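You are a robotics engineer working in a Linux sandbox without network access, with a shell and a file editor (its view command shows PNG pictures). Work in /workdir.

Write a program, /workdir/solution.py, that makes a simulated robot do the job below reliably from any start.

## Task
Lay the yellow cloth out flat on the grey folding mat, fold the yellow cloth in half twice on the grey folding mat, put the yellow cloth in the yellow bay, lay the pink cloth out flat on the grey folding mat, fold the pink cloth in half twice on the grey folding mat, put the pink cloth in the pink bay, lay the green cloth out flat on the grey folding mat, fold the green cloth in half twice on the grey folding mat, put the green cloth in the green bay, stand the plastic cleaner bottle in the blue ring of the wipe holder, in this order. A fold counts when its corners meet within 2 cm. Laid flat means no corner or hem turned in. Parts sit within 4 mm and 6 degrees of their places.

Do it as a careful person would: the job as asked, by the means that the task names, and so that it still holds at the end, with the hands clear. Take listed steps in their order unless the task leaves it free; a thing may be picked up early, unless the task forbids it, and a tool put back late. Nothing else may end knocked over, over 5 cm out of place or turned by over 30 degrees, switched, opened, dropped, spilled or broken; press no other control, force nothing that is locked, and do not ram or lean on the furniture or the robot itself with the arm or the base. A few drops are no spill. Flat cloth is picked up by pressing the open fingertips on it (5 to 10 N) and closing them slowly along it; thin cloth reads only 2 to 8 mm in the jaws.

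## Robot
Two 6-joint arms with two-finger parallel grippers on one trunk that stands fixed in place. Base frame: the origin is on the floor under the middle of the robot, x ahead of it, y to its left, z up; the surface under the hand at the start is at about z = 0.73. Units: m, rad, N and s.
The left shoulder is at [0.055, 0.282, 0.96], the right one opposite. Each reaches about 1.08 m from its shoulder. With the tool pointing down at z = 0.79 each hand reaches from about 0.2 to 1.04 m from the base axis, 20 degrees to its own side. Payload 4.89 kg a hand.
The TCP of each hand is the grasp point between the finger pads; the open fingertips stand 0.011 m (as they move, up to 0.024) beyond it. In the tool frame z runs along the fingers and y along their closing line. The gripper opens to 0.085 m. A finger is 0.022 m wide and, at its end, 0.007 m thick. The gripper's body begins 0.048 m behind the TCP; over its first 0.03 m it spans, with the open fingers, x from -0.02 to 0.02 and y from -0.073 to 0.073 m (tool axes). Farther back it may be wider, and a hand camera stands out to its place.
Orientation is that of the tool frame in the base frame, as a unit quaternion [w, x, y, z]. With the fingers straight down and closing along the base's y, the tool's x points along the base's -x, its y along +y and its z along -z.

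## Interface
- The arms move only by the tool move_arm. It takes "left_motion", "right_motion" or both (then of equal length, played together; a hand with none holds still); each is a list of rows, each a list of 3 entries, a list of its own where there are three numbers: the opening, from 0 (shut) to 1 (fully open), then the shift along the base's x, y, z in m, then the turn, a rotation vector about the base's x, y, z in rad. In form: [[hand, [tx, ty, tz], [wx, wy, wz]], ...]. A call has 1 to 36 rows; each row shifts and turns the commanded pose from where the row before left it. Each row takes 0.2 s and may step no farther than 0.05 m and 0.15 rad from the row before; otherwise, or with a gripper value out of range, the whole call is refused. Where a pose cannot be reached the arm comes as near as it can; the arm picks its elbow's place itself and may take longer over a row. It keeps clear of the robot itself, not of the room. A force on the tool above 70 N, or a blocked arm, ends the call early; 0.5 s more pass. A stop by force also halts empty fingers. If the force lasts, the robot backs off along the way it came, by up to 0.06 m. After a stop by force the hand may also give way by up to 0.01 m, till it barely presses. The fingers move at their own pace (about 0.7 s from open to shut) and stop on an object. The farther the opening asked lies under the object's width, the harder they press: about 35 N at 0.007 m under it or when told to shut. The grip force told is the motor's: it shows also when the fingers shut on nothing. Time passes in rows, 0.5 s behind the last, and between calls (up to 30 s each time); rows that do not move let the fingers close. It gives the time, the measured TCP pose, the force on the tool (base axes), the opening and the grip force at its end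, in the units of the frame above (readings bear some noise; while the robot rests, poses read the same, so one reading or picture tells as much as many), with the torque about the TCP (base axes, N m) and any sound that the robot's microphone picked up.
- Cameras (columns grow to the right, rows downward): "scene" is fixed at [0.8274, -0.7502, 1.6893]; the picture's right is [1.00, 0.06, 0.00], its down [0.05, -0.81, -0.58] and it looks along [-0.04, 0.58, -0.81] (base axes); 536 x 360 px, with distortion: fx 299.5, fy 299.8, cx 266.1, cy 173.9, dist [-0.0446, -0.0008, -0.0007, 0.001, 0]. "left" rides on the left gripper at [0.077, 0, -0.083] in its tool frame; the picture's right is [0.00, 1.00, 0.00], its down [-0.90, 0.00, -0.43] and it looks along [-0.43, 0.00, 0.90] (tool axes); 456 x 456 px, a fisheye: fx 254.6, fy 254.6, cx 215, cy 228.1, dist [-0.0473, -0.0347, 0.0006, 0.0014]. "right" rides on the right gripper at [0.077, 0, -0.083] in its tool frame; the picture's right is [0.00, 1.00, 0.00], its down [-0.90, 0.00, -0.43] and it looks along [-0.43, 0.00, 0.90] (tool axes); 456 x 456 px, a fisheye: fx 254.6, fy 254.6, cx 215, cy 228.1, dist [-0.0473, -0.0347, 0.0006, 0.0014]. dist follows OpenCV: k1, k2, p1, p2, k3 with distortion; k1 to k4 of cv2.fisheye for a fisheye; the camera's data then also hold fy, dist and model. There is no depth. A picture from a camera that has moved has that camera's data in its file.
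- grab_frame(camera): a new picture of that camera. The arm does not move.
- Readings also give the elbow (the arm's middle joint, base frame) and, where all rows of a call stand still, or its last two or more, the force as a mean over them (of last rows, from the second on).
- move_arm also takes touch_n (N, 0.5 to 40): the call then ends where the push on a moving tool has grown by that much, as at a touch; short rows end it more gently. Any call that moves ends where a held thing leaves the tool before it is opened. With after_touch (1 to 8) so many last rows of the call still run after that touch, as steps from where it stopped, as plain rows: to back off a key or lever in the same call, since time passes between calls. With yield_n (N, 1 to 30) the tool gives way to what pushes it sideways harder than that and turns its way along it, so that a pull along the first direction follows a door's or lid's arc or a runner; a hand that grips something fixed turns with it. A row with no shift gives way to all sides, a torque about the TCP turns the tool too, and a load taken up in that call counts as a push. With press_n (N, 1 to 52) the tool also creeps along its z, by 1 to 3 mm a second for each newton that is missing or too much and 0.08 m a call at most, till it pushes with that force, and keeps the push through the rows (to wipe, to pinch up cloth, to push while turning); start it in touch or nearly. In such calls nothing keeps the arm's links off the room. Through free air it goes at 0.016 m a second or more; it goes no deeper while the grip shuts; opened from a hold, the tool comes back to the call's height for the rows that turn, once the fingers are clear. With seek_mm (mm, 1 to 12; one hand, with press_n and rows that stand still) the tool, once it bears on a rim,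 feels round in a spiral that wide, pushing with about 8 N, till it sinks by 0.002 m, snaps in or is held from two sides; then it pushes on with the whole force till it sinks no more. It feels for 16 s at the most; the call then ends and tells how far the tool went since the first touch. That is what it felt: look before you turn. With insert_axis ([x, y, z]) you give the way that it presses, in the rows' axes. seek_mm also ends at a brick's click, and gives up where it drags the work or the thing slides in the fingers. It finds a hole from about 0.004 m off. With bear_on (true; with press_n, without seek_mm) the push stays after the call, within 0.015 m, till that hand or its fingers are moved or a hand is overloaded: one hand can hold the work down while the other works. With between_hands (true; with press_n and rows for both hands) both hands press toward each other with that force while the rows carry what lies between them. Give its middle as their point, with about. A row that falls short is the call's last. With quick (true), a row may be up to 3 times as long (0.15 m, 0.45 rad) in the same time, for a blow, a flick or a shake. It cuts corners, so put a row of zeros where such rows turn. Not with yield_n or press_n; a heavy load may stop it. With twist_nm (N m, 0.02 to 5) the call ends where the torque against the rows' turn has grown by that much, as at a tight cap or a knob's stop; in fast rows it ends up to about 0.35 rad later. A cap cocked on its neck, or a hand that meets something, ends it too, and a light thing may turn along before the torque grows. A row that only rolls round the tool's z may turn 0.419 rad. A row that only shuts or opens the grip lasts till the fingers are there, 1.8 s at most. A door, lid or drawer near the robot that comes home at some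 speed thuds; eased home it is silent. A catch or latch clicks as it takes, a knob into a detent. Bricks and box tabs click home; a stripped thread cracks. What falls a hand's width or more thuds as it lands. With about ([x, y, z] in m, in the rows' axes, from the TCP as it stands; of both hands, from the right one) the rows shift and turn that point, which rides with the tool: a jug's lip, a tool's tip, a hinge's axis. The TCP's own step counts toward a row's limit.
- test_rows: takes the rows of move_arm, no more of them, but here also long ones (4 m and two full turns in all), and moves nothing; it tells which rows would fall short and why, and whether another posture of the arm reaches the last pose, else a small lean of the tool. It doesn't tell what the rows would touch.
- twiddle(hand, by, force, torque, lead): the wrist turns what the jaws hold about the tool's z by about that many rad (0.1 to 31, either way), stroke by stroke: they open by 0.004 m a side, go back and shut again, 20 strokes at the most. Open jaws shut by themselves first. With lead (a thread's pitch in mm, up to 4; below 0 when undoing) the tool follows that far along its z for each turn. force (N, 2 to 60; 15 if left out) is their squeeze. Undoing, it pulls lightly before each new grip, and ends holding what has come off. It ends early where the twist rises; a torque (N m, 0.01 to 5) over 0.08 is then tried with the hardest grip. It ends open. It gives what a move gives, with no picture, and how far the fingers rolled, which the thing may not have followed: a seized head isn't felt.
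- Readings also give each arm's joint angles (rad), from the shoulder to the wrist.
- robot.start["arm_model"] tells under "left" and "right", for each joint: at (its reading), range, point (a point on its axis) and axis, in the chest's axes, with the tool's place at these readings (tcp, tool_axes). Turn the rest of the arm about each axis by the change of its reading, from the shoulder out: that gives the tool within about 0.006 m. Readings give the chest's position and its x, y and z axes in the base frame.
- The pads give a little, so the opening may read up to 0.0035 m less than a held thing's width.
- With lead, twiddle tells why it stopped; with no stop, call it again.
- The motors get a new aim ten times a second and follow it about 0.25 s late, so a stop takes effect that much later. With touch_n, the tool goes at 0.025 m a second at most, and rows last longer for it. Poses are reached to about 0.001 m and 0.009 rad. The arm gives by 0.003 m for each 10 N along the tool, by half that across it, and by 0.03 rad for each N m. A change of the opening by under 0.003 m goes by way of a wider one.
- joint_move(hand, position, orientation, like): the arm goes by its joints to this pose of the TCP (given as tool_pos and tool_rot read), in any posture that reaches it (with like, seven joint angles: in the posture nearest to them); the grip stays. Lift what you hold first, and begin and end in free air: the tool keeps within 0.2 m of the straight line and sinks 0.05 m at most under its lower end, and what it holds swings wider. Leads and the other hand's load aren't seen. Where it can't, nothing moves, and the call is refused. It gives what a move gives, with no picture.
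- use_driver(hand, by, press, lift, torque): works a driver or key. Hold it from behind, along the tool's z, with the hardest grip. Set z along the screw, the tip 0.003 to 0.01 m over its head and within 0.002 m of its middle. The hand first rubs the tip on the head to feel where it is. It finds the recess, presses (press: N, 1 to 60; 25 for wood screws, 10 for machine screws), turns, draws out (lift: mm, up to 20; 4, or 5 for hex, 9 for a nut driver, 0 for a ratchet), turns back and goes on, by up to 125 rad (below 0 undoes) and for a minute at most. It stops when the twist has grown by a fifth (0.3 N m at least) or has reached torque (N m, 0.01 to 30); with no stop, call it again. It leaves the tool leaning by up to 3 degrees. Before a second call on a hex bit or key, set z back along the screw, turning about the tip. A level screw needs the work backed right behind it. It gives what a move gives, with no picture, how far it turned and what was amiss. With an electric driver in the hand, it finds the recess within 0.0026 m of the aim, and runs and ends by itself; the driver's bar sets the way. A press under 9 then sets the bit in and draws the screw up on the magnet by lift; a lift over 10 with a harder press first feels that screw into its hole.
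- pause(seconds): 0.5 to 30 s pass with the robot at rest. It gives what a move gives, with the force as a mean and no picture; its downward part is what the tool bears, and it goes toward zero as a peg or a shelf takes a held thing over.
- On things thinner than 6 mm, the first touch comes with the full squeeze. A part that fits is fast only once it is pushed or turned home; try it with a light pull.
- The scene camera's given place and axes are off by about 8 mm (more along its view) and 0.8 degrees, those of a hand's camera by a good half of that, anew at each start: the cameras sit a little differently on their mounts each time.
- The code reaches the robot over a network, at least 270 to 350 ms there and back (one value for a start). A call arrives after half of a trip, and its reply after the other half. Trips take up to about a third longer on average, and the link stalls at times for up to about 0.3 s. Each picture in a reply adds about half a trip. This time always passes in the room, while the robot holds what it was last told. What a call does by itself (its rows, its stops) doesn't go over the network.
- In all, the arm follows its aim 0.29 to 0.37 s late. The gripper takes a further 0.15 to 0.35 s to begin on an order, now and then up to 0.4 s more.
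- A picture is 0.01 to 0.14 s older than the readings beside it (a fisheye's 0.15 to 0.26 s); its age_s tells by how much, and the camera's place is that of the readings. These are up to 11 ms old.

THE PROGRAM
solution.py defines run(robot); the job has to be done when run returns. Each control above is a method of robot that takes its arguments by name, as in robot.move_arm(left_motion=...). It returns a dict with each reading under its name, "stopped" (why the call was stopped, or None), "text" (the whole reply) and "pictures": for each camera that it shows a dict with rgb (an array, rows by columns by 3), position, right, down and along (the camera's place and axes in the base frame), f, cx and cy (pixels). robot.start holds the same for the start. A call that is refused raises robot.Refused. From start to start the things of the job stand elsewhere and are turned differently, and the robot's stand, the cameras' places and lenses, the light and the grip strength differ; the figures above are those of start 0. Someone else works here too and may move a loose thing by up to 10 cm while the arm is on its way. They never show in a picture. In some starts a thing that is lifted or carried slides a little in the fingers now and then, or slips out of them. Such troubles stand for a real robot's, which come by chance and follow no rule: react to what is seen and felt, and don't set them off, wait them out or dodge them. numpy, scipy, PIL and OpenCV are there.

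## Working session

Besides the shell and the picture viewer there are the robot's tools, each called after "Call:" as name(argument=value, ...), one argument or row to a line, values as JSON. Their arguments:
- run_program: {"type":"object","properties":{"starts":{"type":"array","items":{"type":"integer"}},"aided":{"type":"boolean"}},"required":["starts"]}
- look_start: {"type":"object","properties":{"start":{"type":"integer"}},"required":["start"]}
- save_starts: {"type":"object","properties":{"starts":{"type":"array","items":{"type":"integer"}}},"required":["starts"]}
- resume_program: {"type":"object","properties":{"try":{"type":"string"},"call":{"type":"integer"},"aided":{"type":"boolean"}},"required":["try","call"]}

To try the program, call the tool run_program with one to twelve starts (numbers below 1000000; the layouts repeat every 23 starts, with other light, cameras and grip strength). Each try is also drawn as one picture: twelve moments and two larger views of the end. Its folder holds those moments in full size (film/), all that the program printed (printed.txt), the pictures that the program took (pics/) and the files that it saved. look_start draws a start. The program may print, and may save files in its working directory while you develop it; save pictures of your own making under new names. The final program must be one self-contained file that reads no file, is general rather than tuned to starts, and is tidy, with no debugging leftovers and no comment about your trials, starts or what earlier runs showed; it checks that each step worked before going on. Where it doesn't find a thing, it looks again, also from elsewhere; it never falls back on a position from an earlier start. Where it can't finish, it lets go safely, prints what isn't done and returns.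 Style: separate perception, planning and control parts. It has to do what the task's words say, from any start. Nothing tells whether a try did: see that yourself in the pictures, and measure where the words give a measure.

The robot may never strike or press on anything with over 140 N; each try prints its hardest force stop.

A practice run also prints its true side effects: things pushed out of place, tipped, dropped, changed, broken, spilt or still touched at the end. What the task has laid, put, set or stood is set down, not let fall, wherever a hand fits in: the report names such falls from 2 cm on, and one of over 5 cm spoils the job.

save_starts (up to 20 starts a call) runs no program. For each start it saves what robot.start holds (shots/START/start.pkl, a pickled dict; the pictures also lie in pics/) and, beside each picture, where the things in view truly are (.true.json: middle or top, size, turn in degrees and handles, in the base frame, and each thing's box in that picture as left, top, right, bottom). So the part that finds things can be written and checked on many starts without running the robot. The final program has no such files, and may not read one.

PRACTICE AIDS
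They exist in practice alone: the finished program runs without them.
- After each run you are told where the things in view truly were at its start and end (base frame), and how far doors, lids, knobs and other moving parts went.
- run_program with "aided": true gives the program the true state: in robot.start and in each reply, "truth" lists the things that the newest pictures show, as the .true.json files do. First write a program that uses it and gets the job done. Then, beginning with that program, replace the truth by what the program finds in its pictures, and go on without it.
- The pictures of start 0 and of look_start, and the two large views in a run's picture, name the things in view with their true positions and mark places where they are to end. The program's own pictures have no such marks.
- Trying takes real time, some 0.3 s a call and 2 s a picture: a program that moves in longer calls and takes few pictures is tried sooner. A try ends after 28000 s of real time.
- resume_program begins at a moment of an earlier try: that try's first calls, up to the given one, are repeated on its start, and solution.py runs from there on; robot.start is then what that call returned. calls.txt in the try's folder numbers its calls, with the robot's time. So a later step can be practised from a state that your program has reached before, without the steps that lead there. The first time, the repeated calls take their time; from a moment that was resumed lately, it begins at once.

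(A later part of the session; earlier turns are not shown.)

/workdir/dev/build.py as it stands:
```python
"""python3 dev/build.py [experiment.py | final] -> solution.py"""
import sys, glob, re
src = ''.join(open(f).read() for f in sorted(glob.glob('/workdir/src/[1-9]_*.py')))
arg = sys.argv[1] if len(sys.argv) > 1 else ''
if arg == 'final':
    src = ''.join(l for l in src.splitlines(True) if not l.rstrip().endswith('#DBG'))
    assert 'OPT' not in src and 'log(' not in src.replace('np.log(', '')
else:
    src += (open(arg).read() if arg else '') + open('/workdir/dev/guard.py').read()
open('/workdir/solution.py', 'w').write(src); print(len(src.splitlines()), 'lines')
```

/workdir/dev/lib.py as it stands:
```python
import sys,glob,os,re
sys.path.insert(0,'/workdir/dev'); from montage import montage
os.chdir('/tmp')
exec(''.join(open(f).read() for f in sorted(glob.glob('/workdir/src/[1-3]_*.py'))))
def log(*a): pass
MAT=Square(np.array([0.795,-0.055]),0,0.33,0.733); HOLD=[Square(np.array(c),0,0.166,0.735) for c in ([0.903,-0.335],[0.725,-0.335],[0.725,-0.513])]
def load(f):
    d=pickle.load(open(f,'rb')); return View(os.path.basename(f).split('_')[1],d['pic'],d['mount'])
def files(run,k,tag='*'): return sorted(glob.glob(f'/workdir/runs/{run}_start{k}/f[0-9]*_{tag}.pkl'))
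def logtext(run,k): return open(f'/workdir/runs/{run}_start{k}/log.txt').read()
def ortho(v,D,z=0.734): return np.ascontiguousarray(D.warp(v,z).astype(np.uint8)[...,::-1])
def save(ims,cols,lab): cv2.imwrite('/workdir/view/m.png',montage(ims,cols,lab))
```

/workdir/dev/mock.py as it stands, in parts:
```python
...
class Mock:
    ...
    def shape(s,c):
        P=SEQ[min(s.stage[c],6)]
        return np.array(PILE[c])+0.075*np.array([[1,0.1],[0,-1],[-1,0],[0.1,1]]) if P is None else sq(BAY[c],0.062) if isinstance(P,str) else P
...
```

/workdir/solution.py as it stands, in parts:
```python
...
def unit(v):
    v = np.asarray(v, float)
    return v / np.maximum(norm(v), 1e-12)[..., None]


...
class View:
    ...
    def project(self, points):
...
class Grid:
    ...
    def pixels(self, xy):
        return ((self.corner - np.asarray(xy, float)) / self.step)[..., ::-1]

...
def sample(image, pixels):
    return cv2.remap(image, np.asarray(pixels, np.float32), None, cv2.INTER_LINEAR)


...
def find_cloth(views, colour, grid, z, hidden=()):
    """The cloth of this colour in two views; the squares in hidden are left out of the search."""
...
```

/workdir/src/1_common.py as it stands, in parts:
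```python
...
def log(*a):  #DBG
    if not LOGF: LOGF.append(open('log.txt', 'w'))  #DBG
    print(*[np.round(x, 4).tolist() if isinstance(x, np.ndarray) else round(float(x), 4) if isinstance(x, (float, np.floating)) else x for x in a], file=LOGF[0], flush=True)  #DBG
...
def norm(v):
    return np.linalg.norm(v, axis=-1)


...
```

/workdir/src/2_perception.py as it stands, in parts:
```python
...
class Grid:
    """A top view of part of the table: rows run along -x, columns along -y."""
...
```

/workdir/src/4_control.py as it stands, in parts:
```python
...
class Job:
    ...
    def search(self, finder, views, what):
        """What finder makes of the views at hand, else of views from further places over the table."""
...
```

View /workdir/view/m.png

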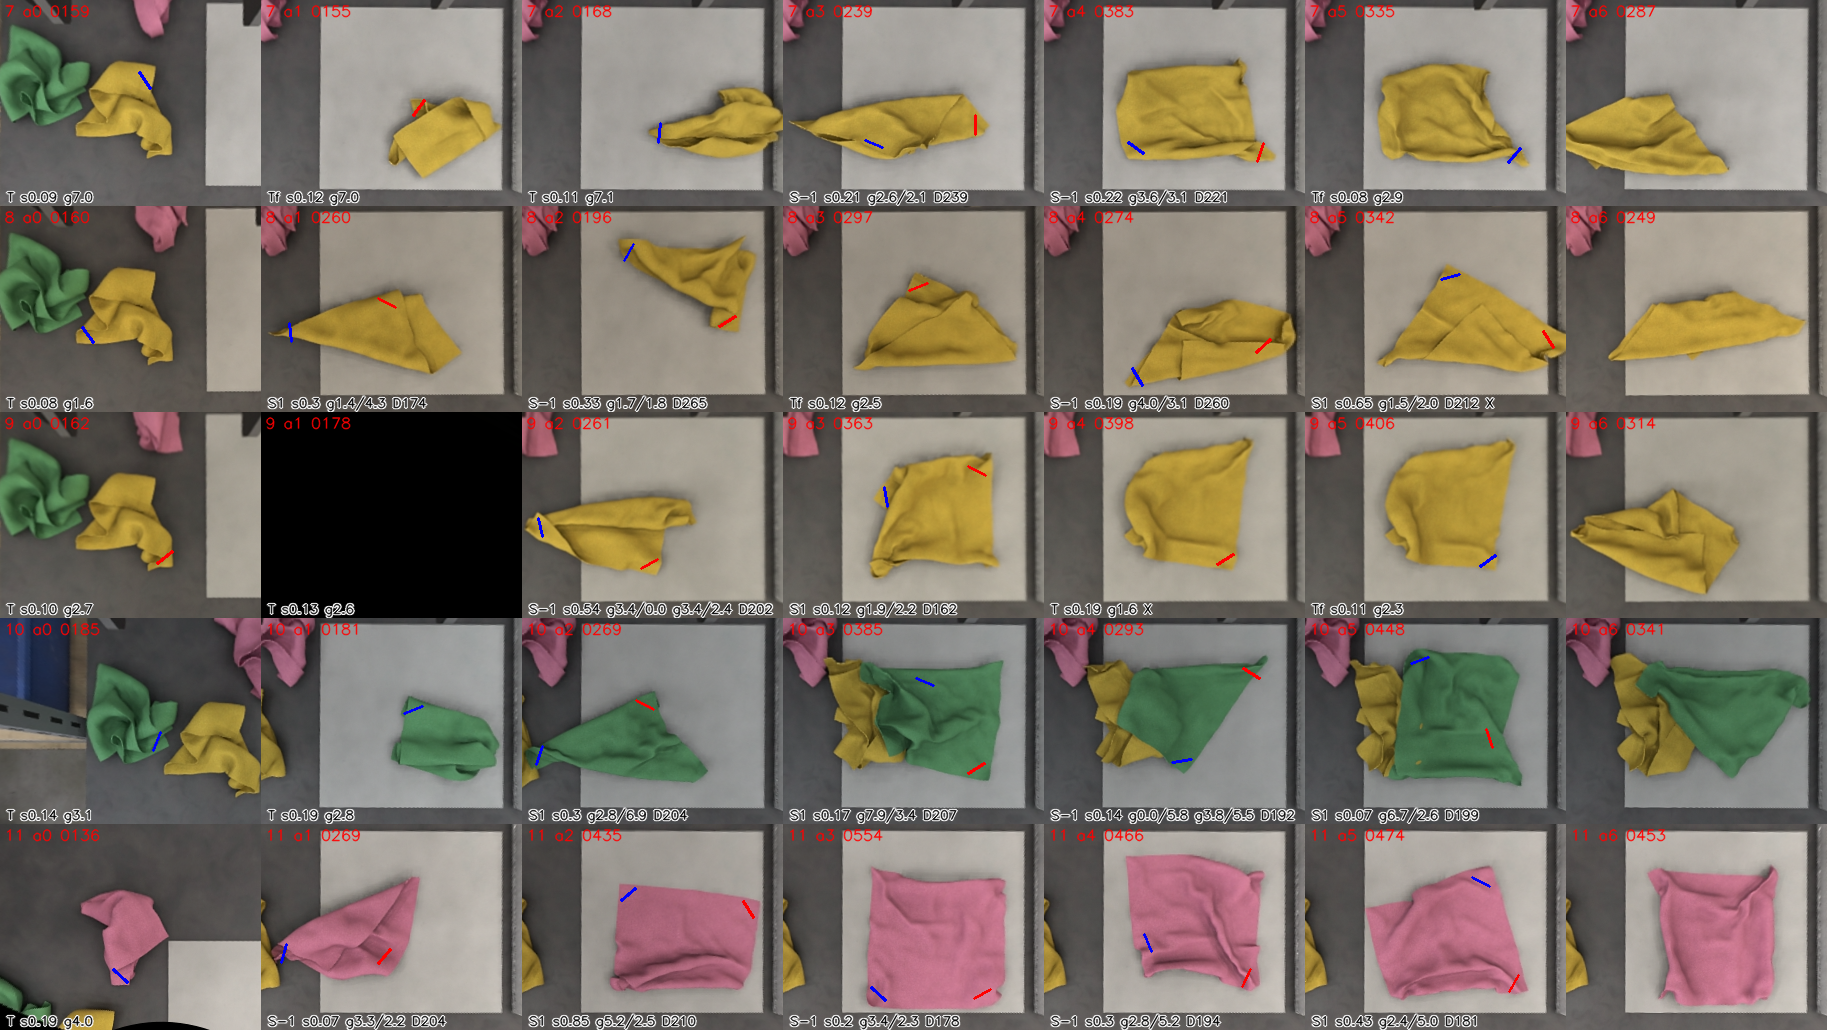

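```bash
cd /workdir && cat > dev/zoom.py <<'E'
"""python3 dev/zoom.py RUN STEP COLS k:tag[:x,y,half] ..."""
exec(open('/workdir/dev/lib.py').read())
run,step,cols=sys.argv[1],float(sys.argv[2]),int(sys.argv[3]); ims=[];lab=[]
for a in sys.argv[4:]:
    k,tag,*r=a.split(':'); x,y,h=eval(r[0]) if r else (0.785,-0.055,0.155)
    V=[load(f) for f in files(run,k,tag) if 'scene' not in f][-2:]; D=Grid([x,y],h,step)
    if r: im=ortho(min(V,key=lambda v:norm(v.place[:2]-[x,y])),D)
    else:
        A,B=[ortho(v,D) for v in V]; im=np.hstack([A[:,:A.shape[1]//2],B[:,A.shape[1]//2:]])
    g=im.astype(np.float32); im=np.clip(g+1.0*(g-cv2.GaussianBlur(g,(0,0),6)),0,255).astype(np.uint8)
    ims.append(im); lab.append(a)
save(ims,cols,lab)
E
python3 dev/zoom.py 008 0.0007 4 4:a3 4:a4 4:a5 4:a6 11:a2 11:a3 11:a4 11:a6; grep -v '^look' runs/008_start11/log.txt | sed -n '/SEE a2/,/SEE a3/p' | cut -c1-200
```

```text
SEE a2 area 0.0435 centre [0.7627, -0.0774] sides [0.1617, 0.2556, 0.1925, 0.2413] gaps [0.0119, 0.0066, 0.0044, 0.0016] stray 0.009 skew 0.1583 yaw -0.1413
options [(np.float64(0.86), [[0.817, -0.192], [0.844, 0.024]]), (np.float64(0.4), [[0.844, 0.024], [0.693, 0.039]]), (np.float64(0.21), [[0.817, -0.192], [0.847, 0.02]]), (np.float64(0.21), [[0.693, 0
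spread 1.0 turn 0.1233 {'left': np.float64(-0.05839388742672247), 'right': np.float64(0.069470584861552)}
chosen 0.8596 {'left': ([0.844, 0.024], np.float64(0.72)), 'right': ([0.817, -0.192], np.float64(-0.98))}
t 83.2 real 302 rows 20 {} []
     left [0.8445, 0.0246, 0.7581] err [0.1, 0.1, -0.6] yaw 0.72 lean 0.00 F [0.7, 0.8, 0.7] gap 0.034 0.1
     right [0.8181, -0.1933, 0.7598] err [1.0, -1.7, 1.1] yaw 2.16 lean 0.00 F [0.2, -0.6, -0.4] gap 0.034 0.1
t 89.9 real 333 rows 4 {'press_n': 6} []
     left [0.8437, 0.0152, 0.7588] err [0.3, -1.3, 0.1] yaw 0.72 lean 0.00 F [0.6, -1.7, 7.1] gap 0.0052 5.5
     right [0.8185, -0.1825, 0.7589] err [0.4, 1.2, 0.2] yaw 2.16 lean 0.00 F [0.9, 2.5, 6.1] gap 0.0025 7.1
PINCH {'left': 0.0052, 'right': 0.0025}
t 92.8 real 348 rows 10 {} []
     left [0.5996, 0.0479, 1.011] err [-0.9, 1.6, -1.0] yaw 0.78 lean 0.00 F [-0.3, 0.1, 0.0] gap 0.0023 23.9
     right [0.5998, -0.1561, 1.0103] err [-0.2, -0.6, -1.7] yaw 2.35 lean 0.00 F [-0.4, -0.2, -0.9] gap 0.0025 6.6
t 94.3 real 354 rows 2 {'touch_n': 2.0} ["stopped in row 1 (left hand): the force on the tool changed by as much as was asked; the commanded pose now lies on the row's line, as far along as th"]
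     left [0.5997, 0.0507, 1.0107] err [-0.9, -59.7, -1.3] yaw 0.78 lean 0.00 F [-0.9, -1.5, -0.5] gap 0.0023 23.8
     right [0.5997, -0.1594, 1.0104] err [-0.1, 60.2, -1.6] yaw 2.35 lean 0.00 F [0.3, 0.7, 0.0] gap 0.0025 6.3
STRETCH 0.2102 0.0041
t 97.2 real 368 rows 9 {} []
     left [0.8716, 0.0465, 0.7616] err [1.1, 0.8, 1.6] yaw 0.78 lean 0.00 F [-0.3, 0.1, 1.0] gap 0.0023 24.3
     right [0.8688, -0.1564, 0.7607] err [-1.2, -0.2, 0.7] yaw 2.35 lean 0.00 F [-0.5, 0.0, 0.6] gap 0.0025 6.0
t 100.0 real 378 rows 6 {'press_n': 3} []
     left [0.884, 0.0587, 0.7576] err [0.8, 0.3, -2.4] yaw 0.78 lean 0.00 F [0.6, -1.1, 0.1] gap 0.0383 0.1
     right [0.8814, -0.1687, 0.7577] err [-1.3, 0.2, -2.3] yaw 2.35 lean 0.00 F [-2.1, 2.3, 3.0] gap 0.0382 0.4
t 105.4 real 386 rows 22 {} []
     left [0.8039, 0.055, 0.976] err [-0.3, 0.1, 0.0] yaw 0.00 lean 0.00 F [-0.5, -0.2, -0.4] gap 0.0852 0.0
     right [0.8052, -0.1666, 0.975] err [1.0, -1.5, -1.0] yaw 0.00 lean 0.00 F [0.2, 0.3, 0.1] gap 0.0849 0.0
SEE a3 area 0.0554 centre [0.7533, -0.0588] sides [0.2316, 0.2401, 0.2314, 0.2399] gaps [0.0186, 0.0034, 0.0006, 0.0096] stray 0.0211 skew 0.0451 yaw -0.0453
```

View /workdir/view/m.png

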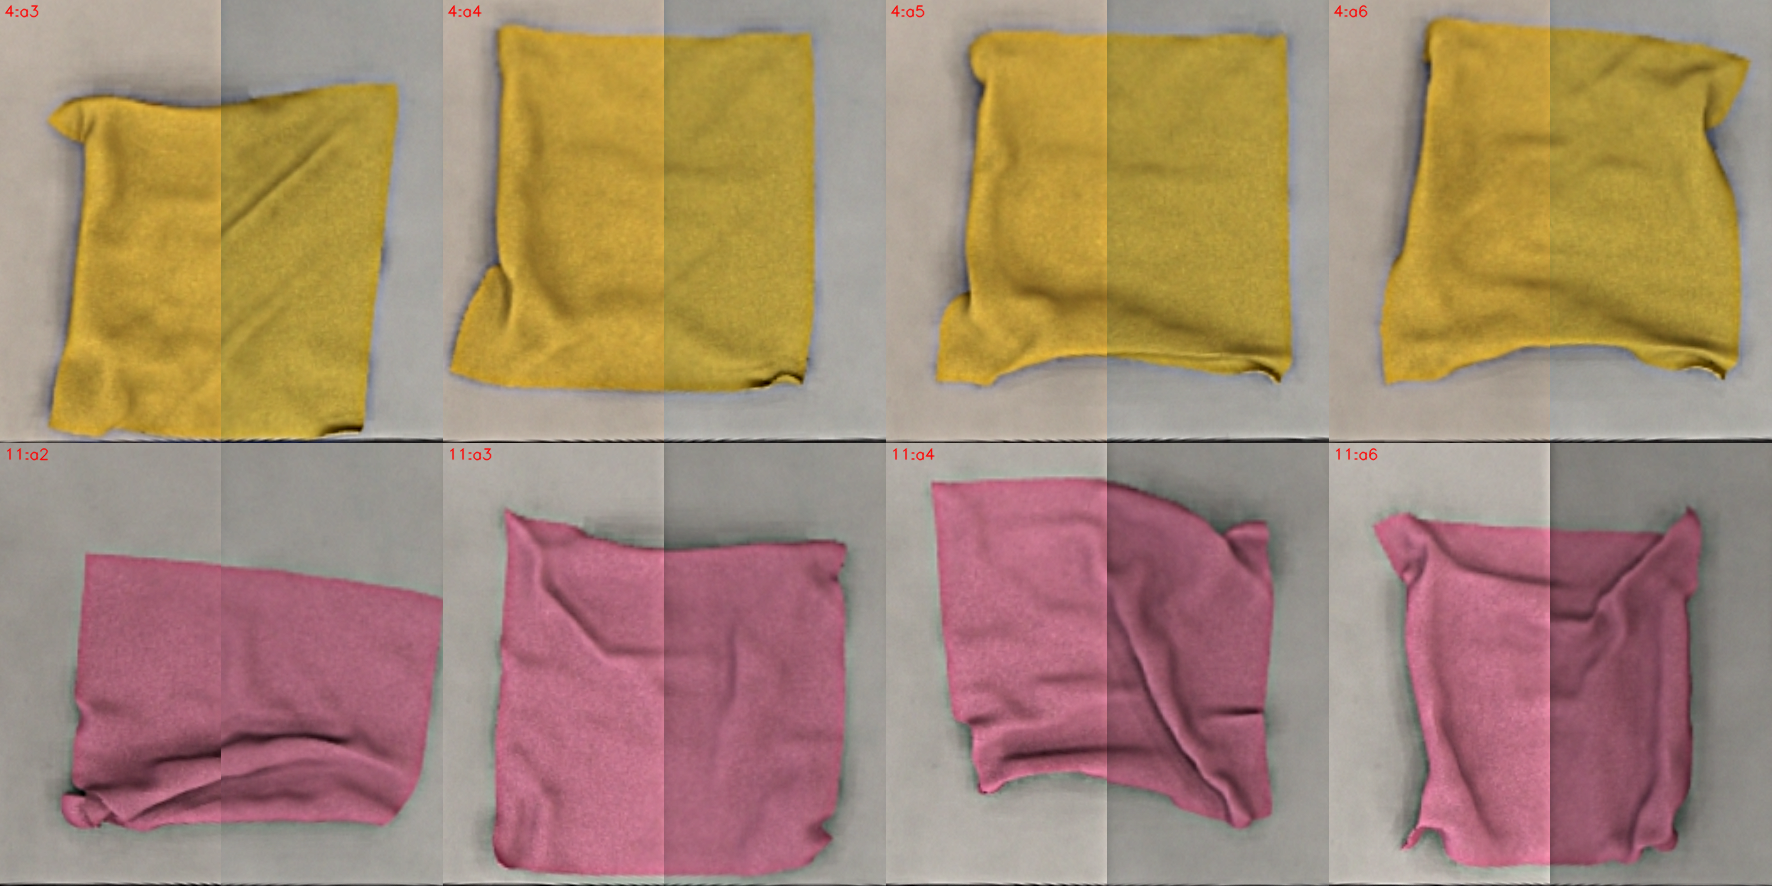

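```bash
cd /workdir && cat > dev/pinches.py <<'E'
import sys,re,glob
for f in sorted(glob.glob(f'/workdir/runs/{sys.argv[1]}_start*/log.txt')):
    C=[]
    for l in open(f):
        if l.startswith('t '): C.append([float(l.split()[1]),l,{}])
        elif l.startswith('    '):
            m=re.search(r'(\w+) \[(.*?)\].*lean (\S+) F \[(.*?)\] gap (\S+) (\S+)',l); C[-1][2][m[1]]=(eval(m[2]),float(m[3]),eval(m[4]),1000*float(m[5]),float(m[6]))
    o=[]
    for i,(t,l,H) in enumerate(C[:-1]):
        if 'press_n' in l and all(v[3]<15 for v in H.values()):
            o.append('%.1fs '%(t-C[i-1][0])+','.join('F%.0f %.1f/%.0f>%.1f/%.0f'%(v[2][2],v[3],v[4],*C[i+1][2].get(h,[0]*5)[3:]) for h,v in H.items()))
    print(f.split('/')[3][9:],' | '.join(o))
E
python3 dev/pinches.py 008; tail -3 runs/008_start3/log.txt | cut -c1-200; grep bays runs/008_start3/log.txt | tail -1 | sed 's/.*cap/cap/'
```

```text
    raise Setback("there is no free way for the hands")
<run_path>.Setback: there is no free way for the hands

cap [1.0542, -0.1546, 0.8492]Traceback (most recent call last):
  File "/workdir/dev/pinches.py", line 7, in <module>
    m=re.search(r'(\w+) \[(.*?)\].*lean (\S+) F \[(.*?)\] gap (\S+) (\S+)',l); C[-1][2][m[1]]=(eval(m[2]),float(m[3]),eval(m[4]),1000*float(m[5]),float(m[6]))
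                                                                                                    ~^^^
TypeError: 'NoneType' object is not subscriptable
```

```bash
cd /workdir && sed -i "s/elif l.startswith('    '):/elif l.startswith(('     left','     right')):/" dev/pinches.py && python3 dev/pinches.py 008; grep -B8 Traceback runs/008_start3/log.txt | cut -c1-160
```

```text
0 3.3s F4 2.5/35>2.5/35 | 4.7s F6 2.5/34>2.5/35 | 2.3s F2 0.1/27>39.5/0,F4 4.7/15>39.7/0 | 2.3s F5 0.2/28>34.3/1 | 2.4s F10 2.3/35>1.8/35 | 6.6s F6 2.8/6>1.7/4 | 6.6s F5 3.2/7>2.8/5,F6 3.3/15>3.3/15
1 6.6s F6 6.0/9>3.0/34 | 3.4s F4 0.0/26>34.0/0 | 3.6s F9 2.1/34>2.1/34 | 3.6s F6 1.9/34>1.9/34 | 6.6s F6 2.0/10>2.0/10,F5 2.8/8>2.8/8 | 6.5s F6 2.6/8>1.9/7 | 3.6s F5 2.1/34>2.1/34,F8 2.0/30>2.0/29
10 6.7s F6 3.1/11>2.5/12 | 6.7s F5 2.8/5>2.8/4 | 6.6s F6 2.8/28>2.5/28,F5 6.9/4>1.7/24 | 6.6s F5 7.9/10>1.7/28,F6 3.4/7>3.4/7 | 2.3s F6 0.0/23>34.0/0,F11 5.8/27>0.0/0 | 6.6s F10 3.8/6>2.9/3 | 6.6s F7 6.7/24>2.9/28,F5 2.6/4>2.5/3
11 6.6s F6 4.0/5>3.6/4 | 3.7s F7 3.3/24>3.3/24,F6 2.2/24>2.2/24 | 6.7s F7 5.2/6>2.3/24,F6 2.5/7>2.5/7 | 6.6s F5 3.4/5>2.5/3,F7 2.3/24>2.3/24 | 6.6s F6 2.8/10>2.8/10,F8 5.2/4>2.4/24 | 6.6s F5 2.4/10>2.4/10,F7 5.0/4>2.3/24
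2 6.5s F5 3.5/8>3.2/6 | 3.9s F5 1.8/28>1.8/28 | 6.4s F6 3.9/17>3.4/28,F6 3.4/5>2.9/4 | 3.5s F5 9.3/28>9.3/28,F6 2.7/28>2.7/28 | 4.1s F7 6.1/28>4.0/28,F7 3.3/28>2.6/28 | 6.4s F6 3.4/8>2.0/4,F7 6.3/12>5.2/28
3 
4 3.3s F6 2.8/21>2.4/21 | 6.6s F6 2.9/9>2.9/8 | 6.5s F6 3.1/7>2.2/7,F6 2.0/21>1.6/21 | 6.5s F8 3.9/3>2.3/21,F4 1.9/6>1.4/6 | 6.5s F5 3.2/6>2.7/5,F6 3.5/7>3.5/6 | 6.6s F5 3.9/5>2.9/3,F6 3.1/8>3.1/7
5 3.7s F5 2.7/27>2.7/27 | 6.6s F7 2.8/4>2.8/4 | 6.6s F6 2.9/10>2.9/9 | 5.5s F6 2.9/27>2.7/27,F5 4.1/28>3.9/27 | 2.8s F7 2.9/27>2.9/27,F8 9.1/27>9.0/26 | 6.6s F5 0.0/22>33.8/0,F6 4.3/3>0.0/0 | 6.6s F11 6.2/3>0.0/20
6 2.5s F8 3.8/24>2.9/24 | 6.8s F6 3.3/5>2.9/5 | 6.7s F6 3.5/9>2.7/8 | 6.7s F5 3.0/11>3.0/11 | 6.6s F6 4.2/4>2.2/23,F6 2.5/8>2.6/7 | 2.4s F6 3.6/24>3.6/23,F8 2.9/24>2.9/24
7 6.6s F6 7.0/5>2.8/32 | 6.6s F6 7.0/5>2.7/31 | 6.5s F5 7.1/3>2.6/30 | 2.9s F6 2.6/27>2.6/27,F7 2.1/31>2.1/31 | 6.6s F4 3.6/7>2.1/30,F8 3.1/31>3.1/31 | 2.3s F7 2.9/31>2.9/31
8 2.3s F5 1.6/36>1.6/35 | 2.3s F7 1.4/36>1.4/36,F11 4.3/36>3.6/36 | 2.4s F8 1.7/35>1.7/36,F5 1.8/36>1.8/36 | 2.9s F6 2.5/36>2.5/36 | 6.5s F6 4.0/4>4.0/4,F6 3.1/7>2.2/7 | 3.5s F6 1.5/36>0.5/36,F5 2.0/36>2.0/36
9 2.4s F7 2.7/31>2.7/32 | 6.5s F5 2.6/8>2.5/6 | 3.0s F6 3.4/32>0.0/0,F6 0.0/22>34.1/0 | 6.6s F10 2.4/9>2.4/8 | 5.2s F5 1.9/32>1.9/32,F7 2.2/32>2.2/32 | 6.6s F6 1.6/2>0.0/26 | 2.3s F5 2.3/31>2.0/32
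     left [0.8061, 0.0553, 0.9775] err [-0.1, 0.5, 1.5] yaw 0.00 lean 0.00 F [0.8, -0.4, -0.5] gap 0.0851 0.0
     right [0.8057, -0.1643, 0.9746] err [-0.5, 0.9, -1.4] yaw 0.00 lean 0.00 F [0.7, 0.0, -0.4] gap 0.0852 0.0
look 8 left a0
look 9 right a0
t 24.2 real 44 rows 11 {} []
     left [0.9708, 0.2027, 0.9754] err [1.1, -1.4, -0.3] yaw 0.00 lean 0.24 F [0.0, 0.0, -0.5] gap 0.0851 0.1
     right [0.5982, -0.4596, 1.0136] err [-1.8, 0.4, 2.6] yaw 0.00 lean 0.00 F [0.5, -0.7, 0.0] gap 0.0852 0.0
look 10 left a0
Traceback (most recent call last):
```

```bash
cd /workdir
cat > /tmp/a.py <<'E'
exec(open('/workdir/dev/lib.py').read())
from scipy.ndimage import gaussian_filter1d as gf
ims=[];lab=[]
for a in '4:a2 4:a4 4:a6 11:a1 11:a2 11:a4 1:a4 1:a6 5:a5 7:a4 9:a3 8:a5 6:a5 2:a2 8:a1'.split():
    k,tag=a.split(':'); col=logtext('008',k).split()[0]
    V=[load(f) for f in files('008',k,tag)][-2:]; G=Grid([0.785,-0.03],0.25,0.001)
    c=find_cloth(V,col,G,0.733,HOLD); o=c.outline
    t=unit(np.roll(o,-4,0)-np.roll(o,4,0)); n=np.c_[t[:,1],-t[:,0]]
    d=np.arange(-10,20)*0.001; P=o[:,None]+d[:,None]*n[:,None]
    S=[]
    for v in V:
        I=sample(v.rgb.astype(np.float32),v.project(np.dstack([P,np.full(P.shape[:2],0.734)]))); I=gf(I,3,axis=0,mode='wrap')
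        val=I.max(2)
        S.append(1-val[:,11:17].min(1)/val[:,22:28].mean(1))
    # view that looks at the edge from outside
    w=np.array([(unit(v.place-np.c_[o,np.full(len(o),0.734)])[:,:2]*n).sum(1) for v in V])
    s=np.where(w[0]>w[1],S[0],S[1])
    D=Grid(c.centre,[0.15,0.16],0.0009); im=ortho(V[0],D)
    for p,q,x in list(zip(o,n,s))[::3]:
        A=D.pixels(p+0.008*q); B=D.pixels(p+(0.008+np.clip(x,0,0.4)*0.06)*q)
        cv2.line(im,tuple(np.round(A).astype(int).tolist()),tuple(np.round(B).astype(int).tolist()),(0,140,0) if x<0.1 else (0,0,255),1)
    ims.append(im); lab.append(a)
save(ims,5,lab)
E
python3 /tmp/a.py
```

```text
(no output)
```

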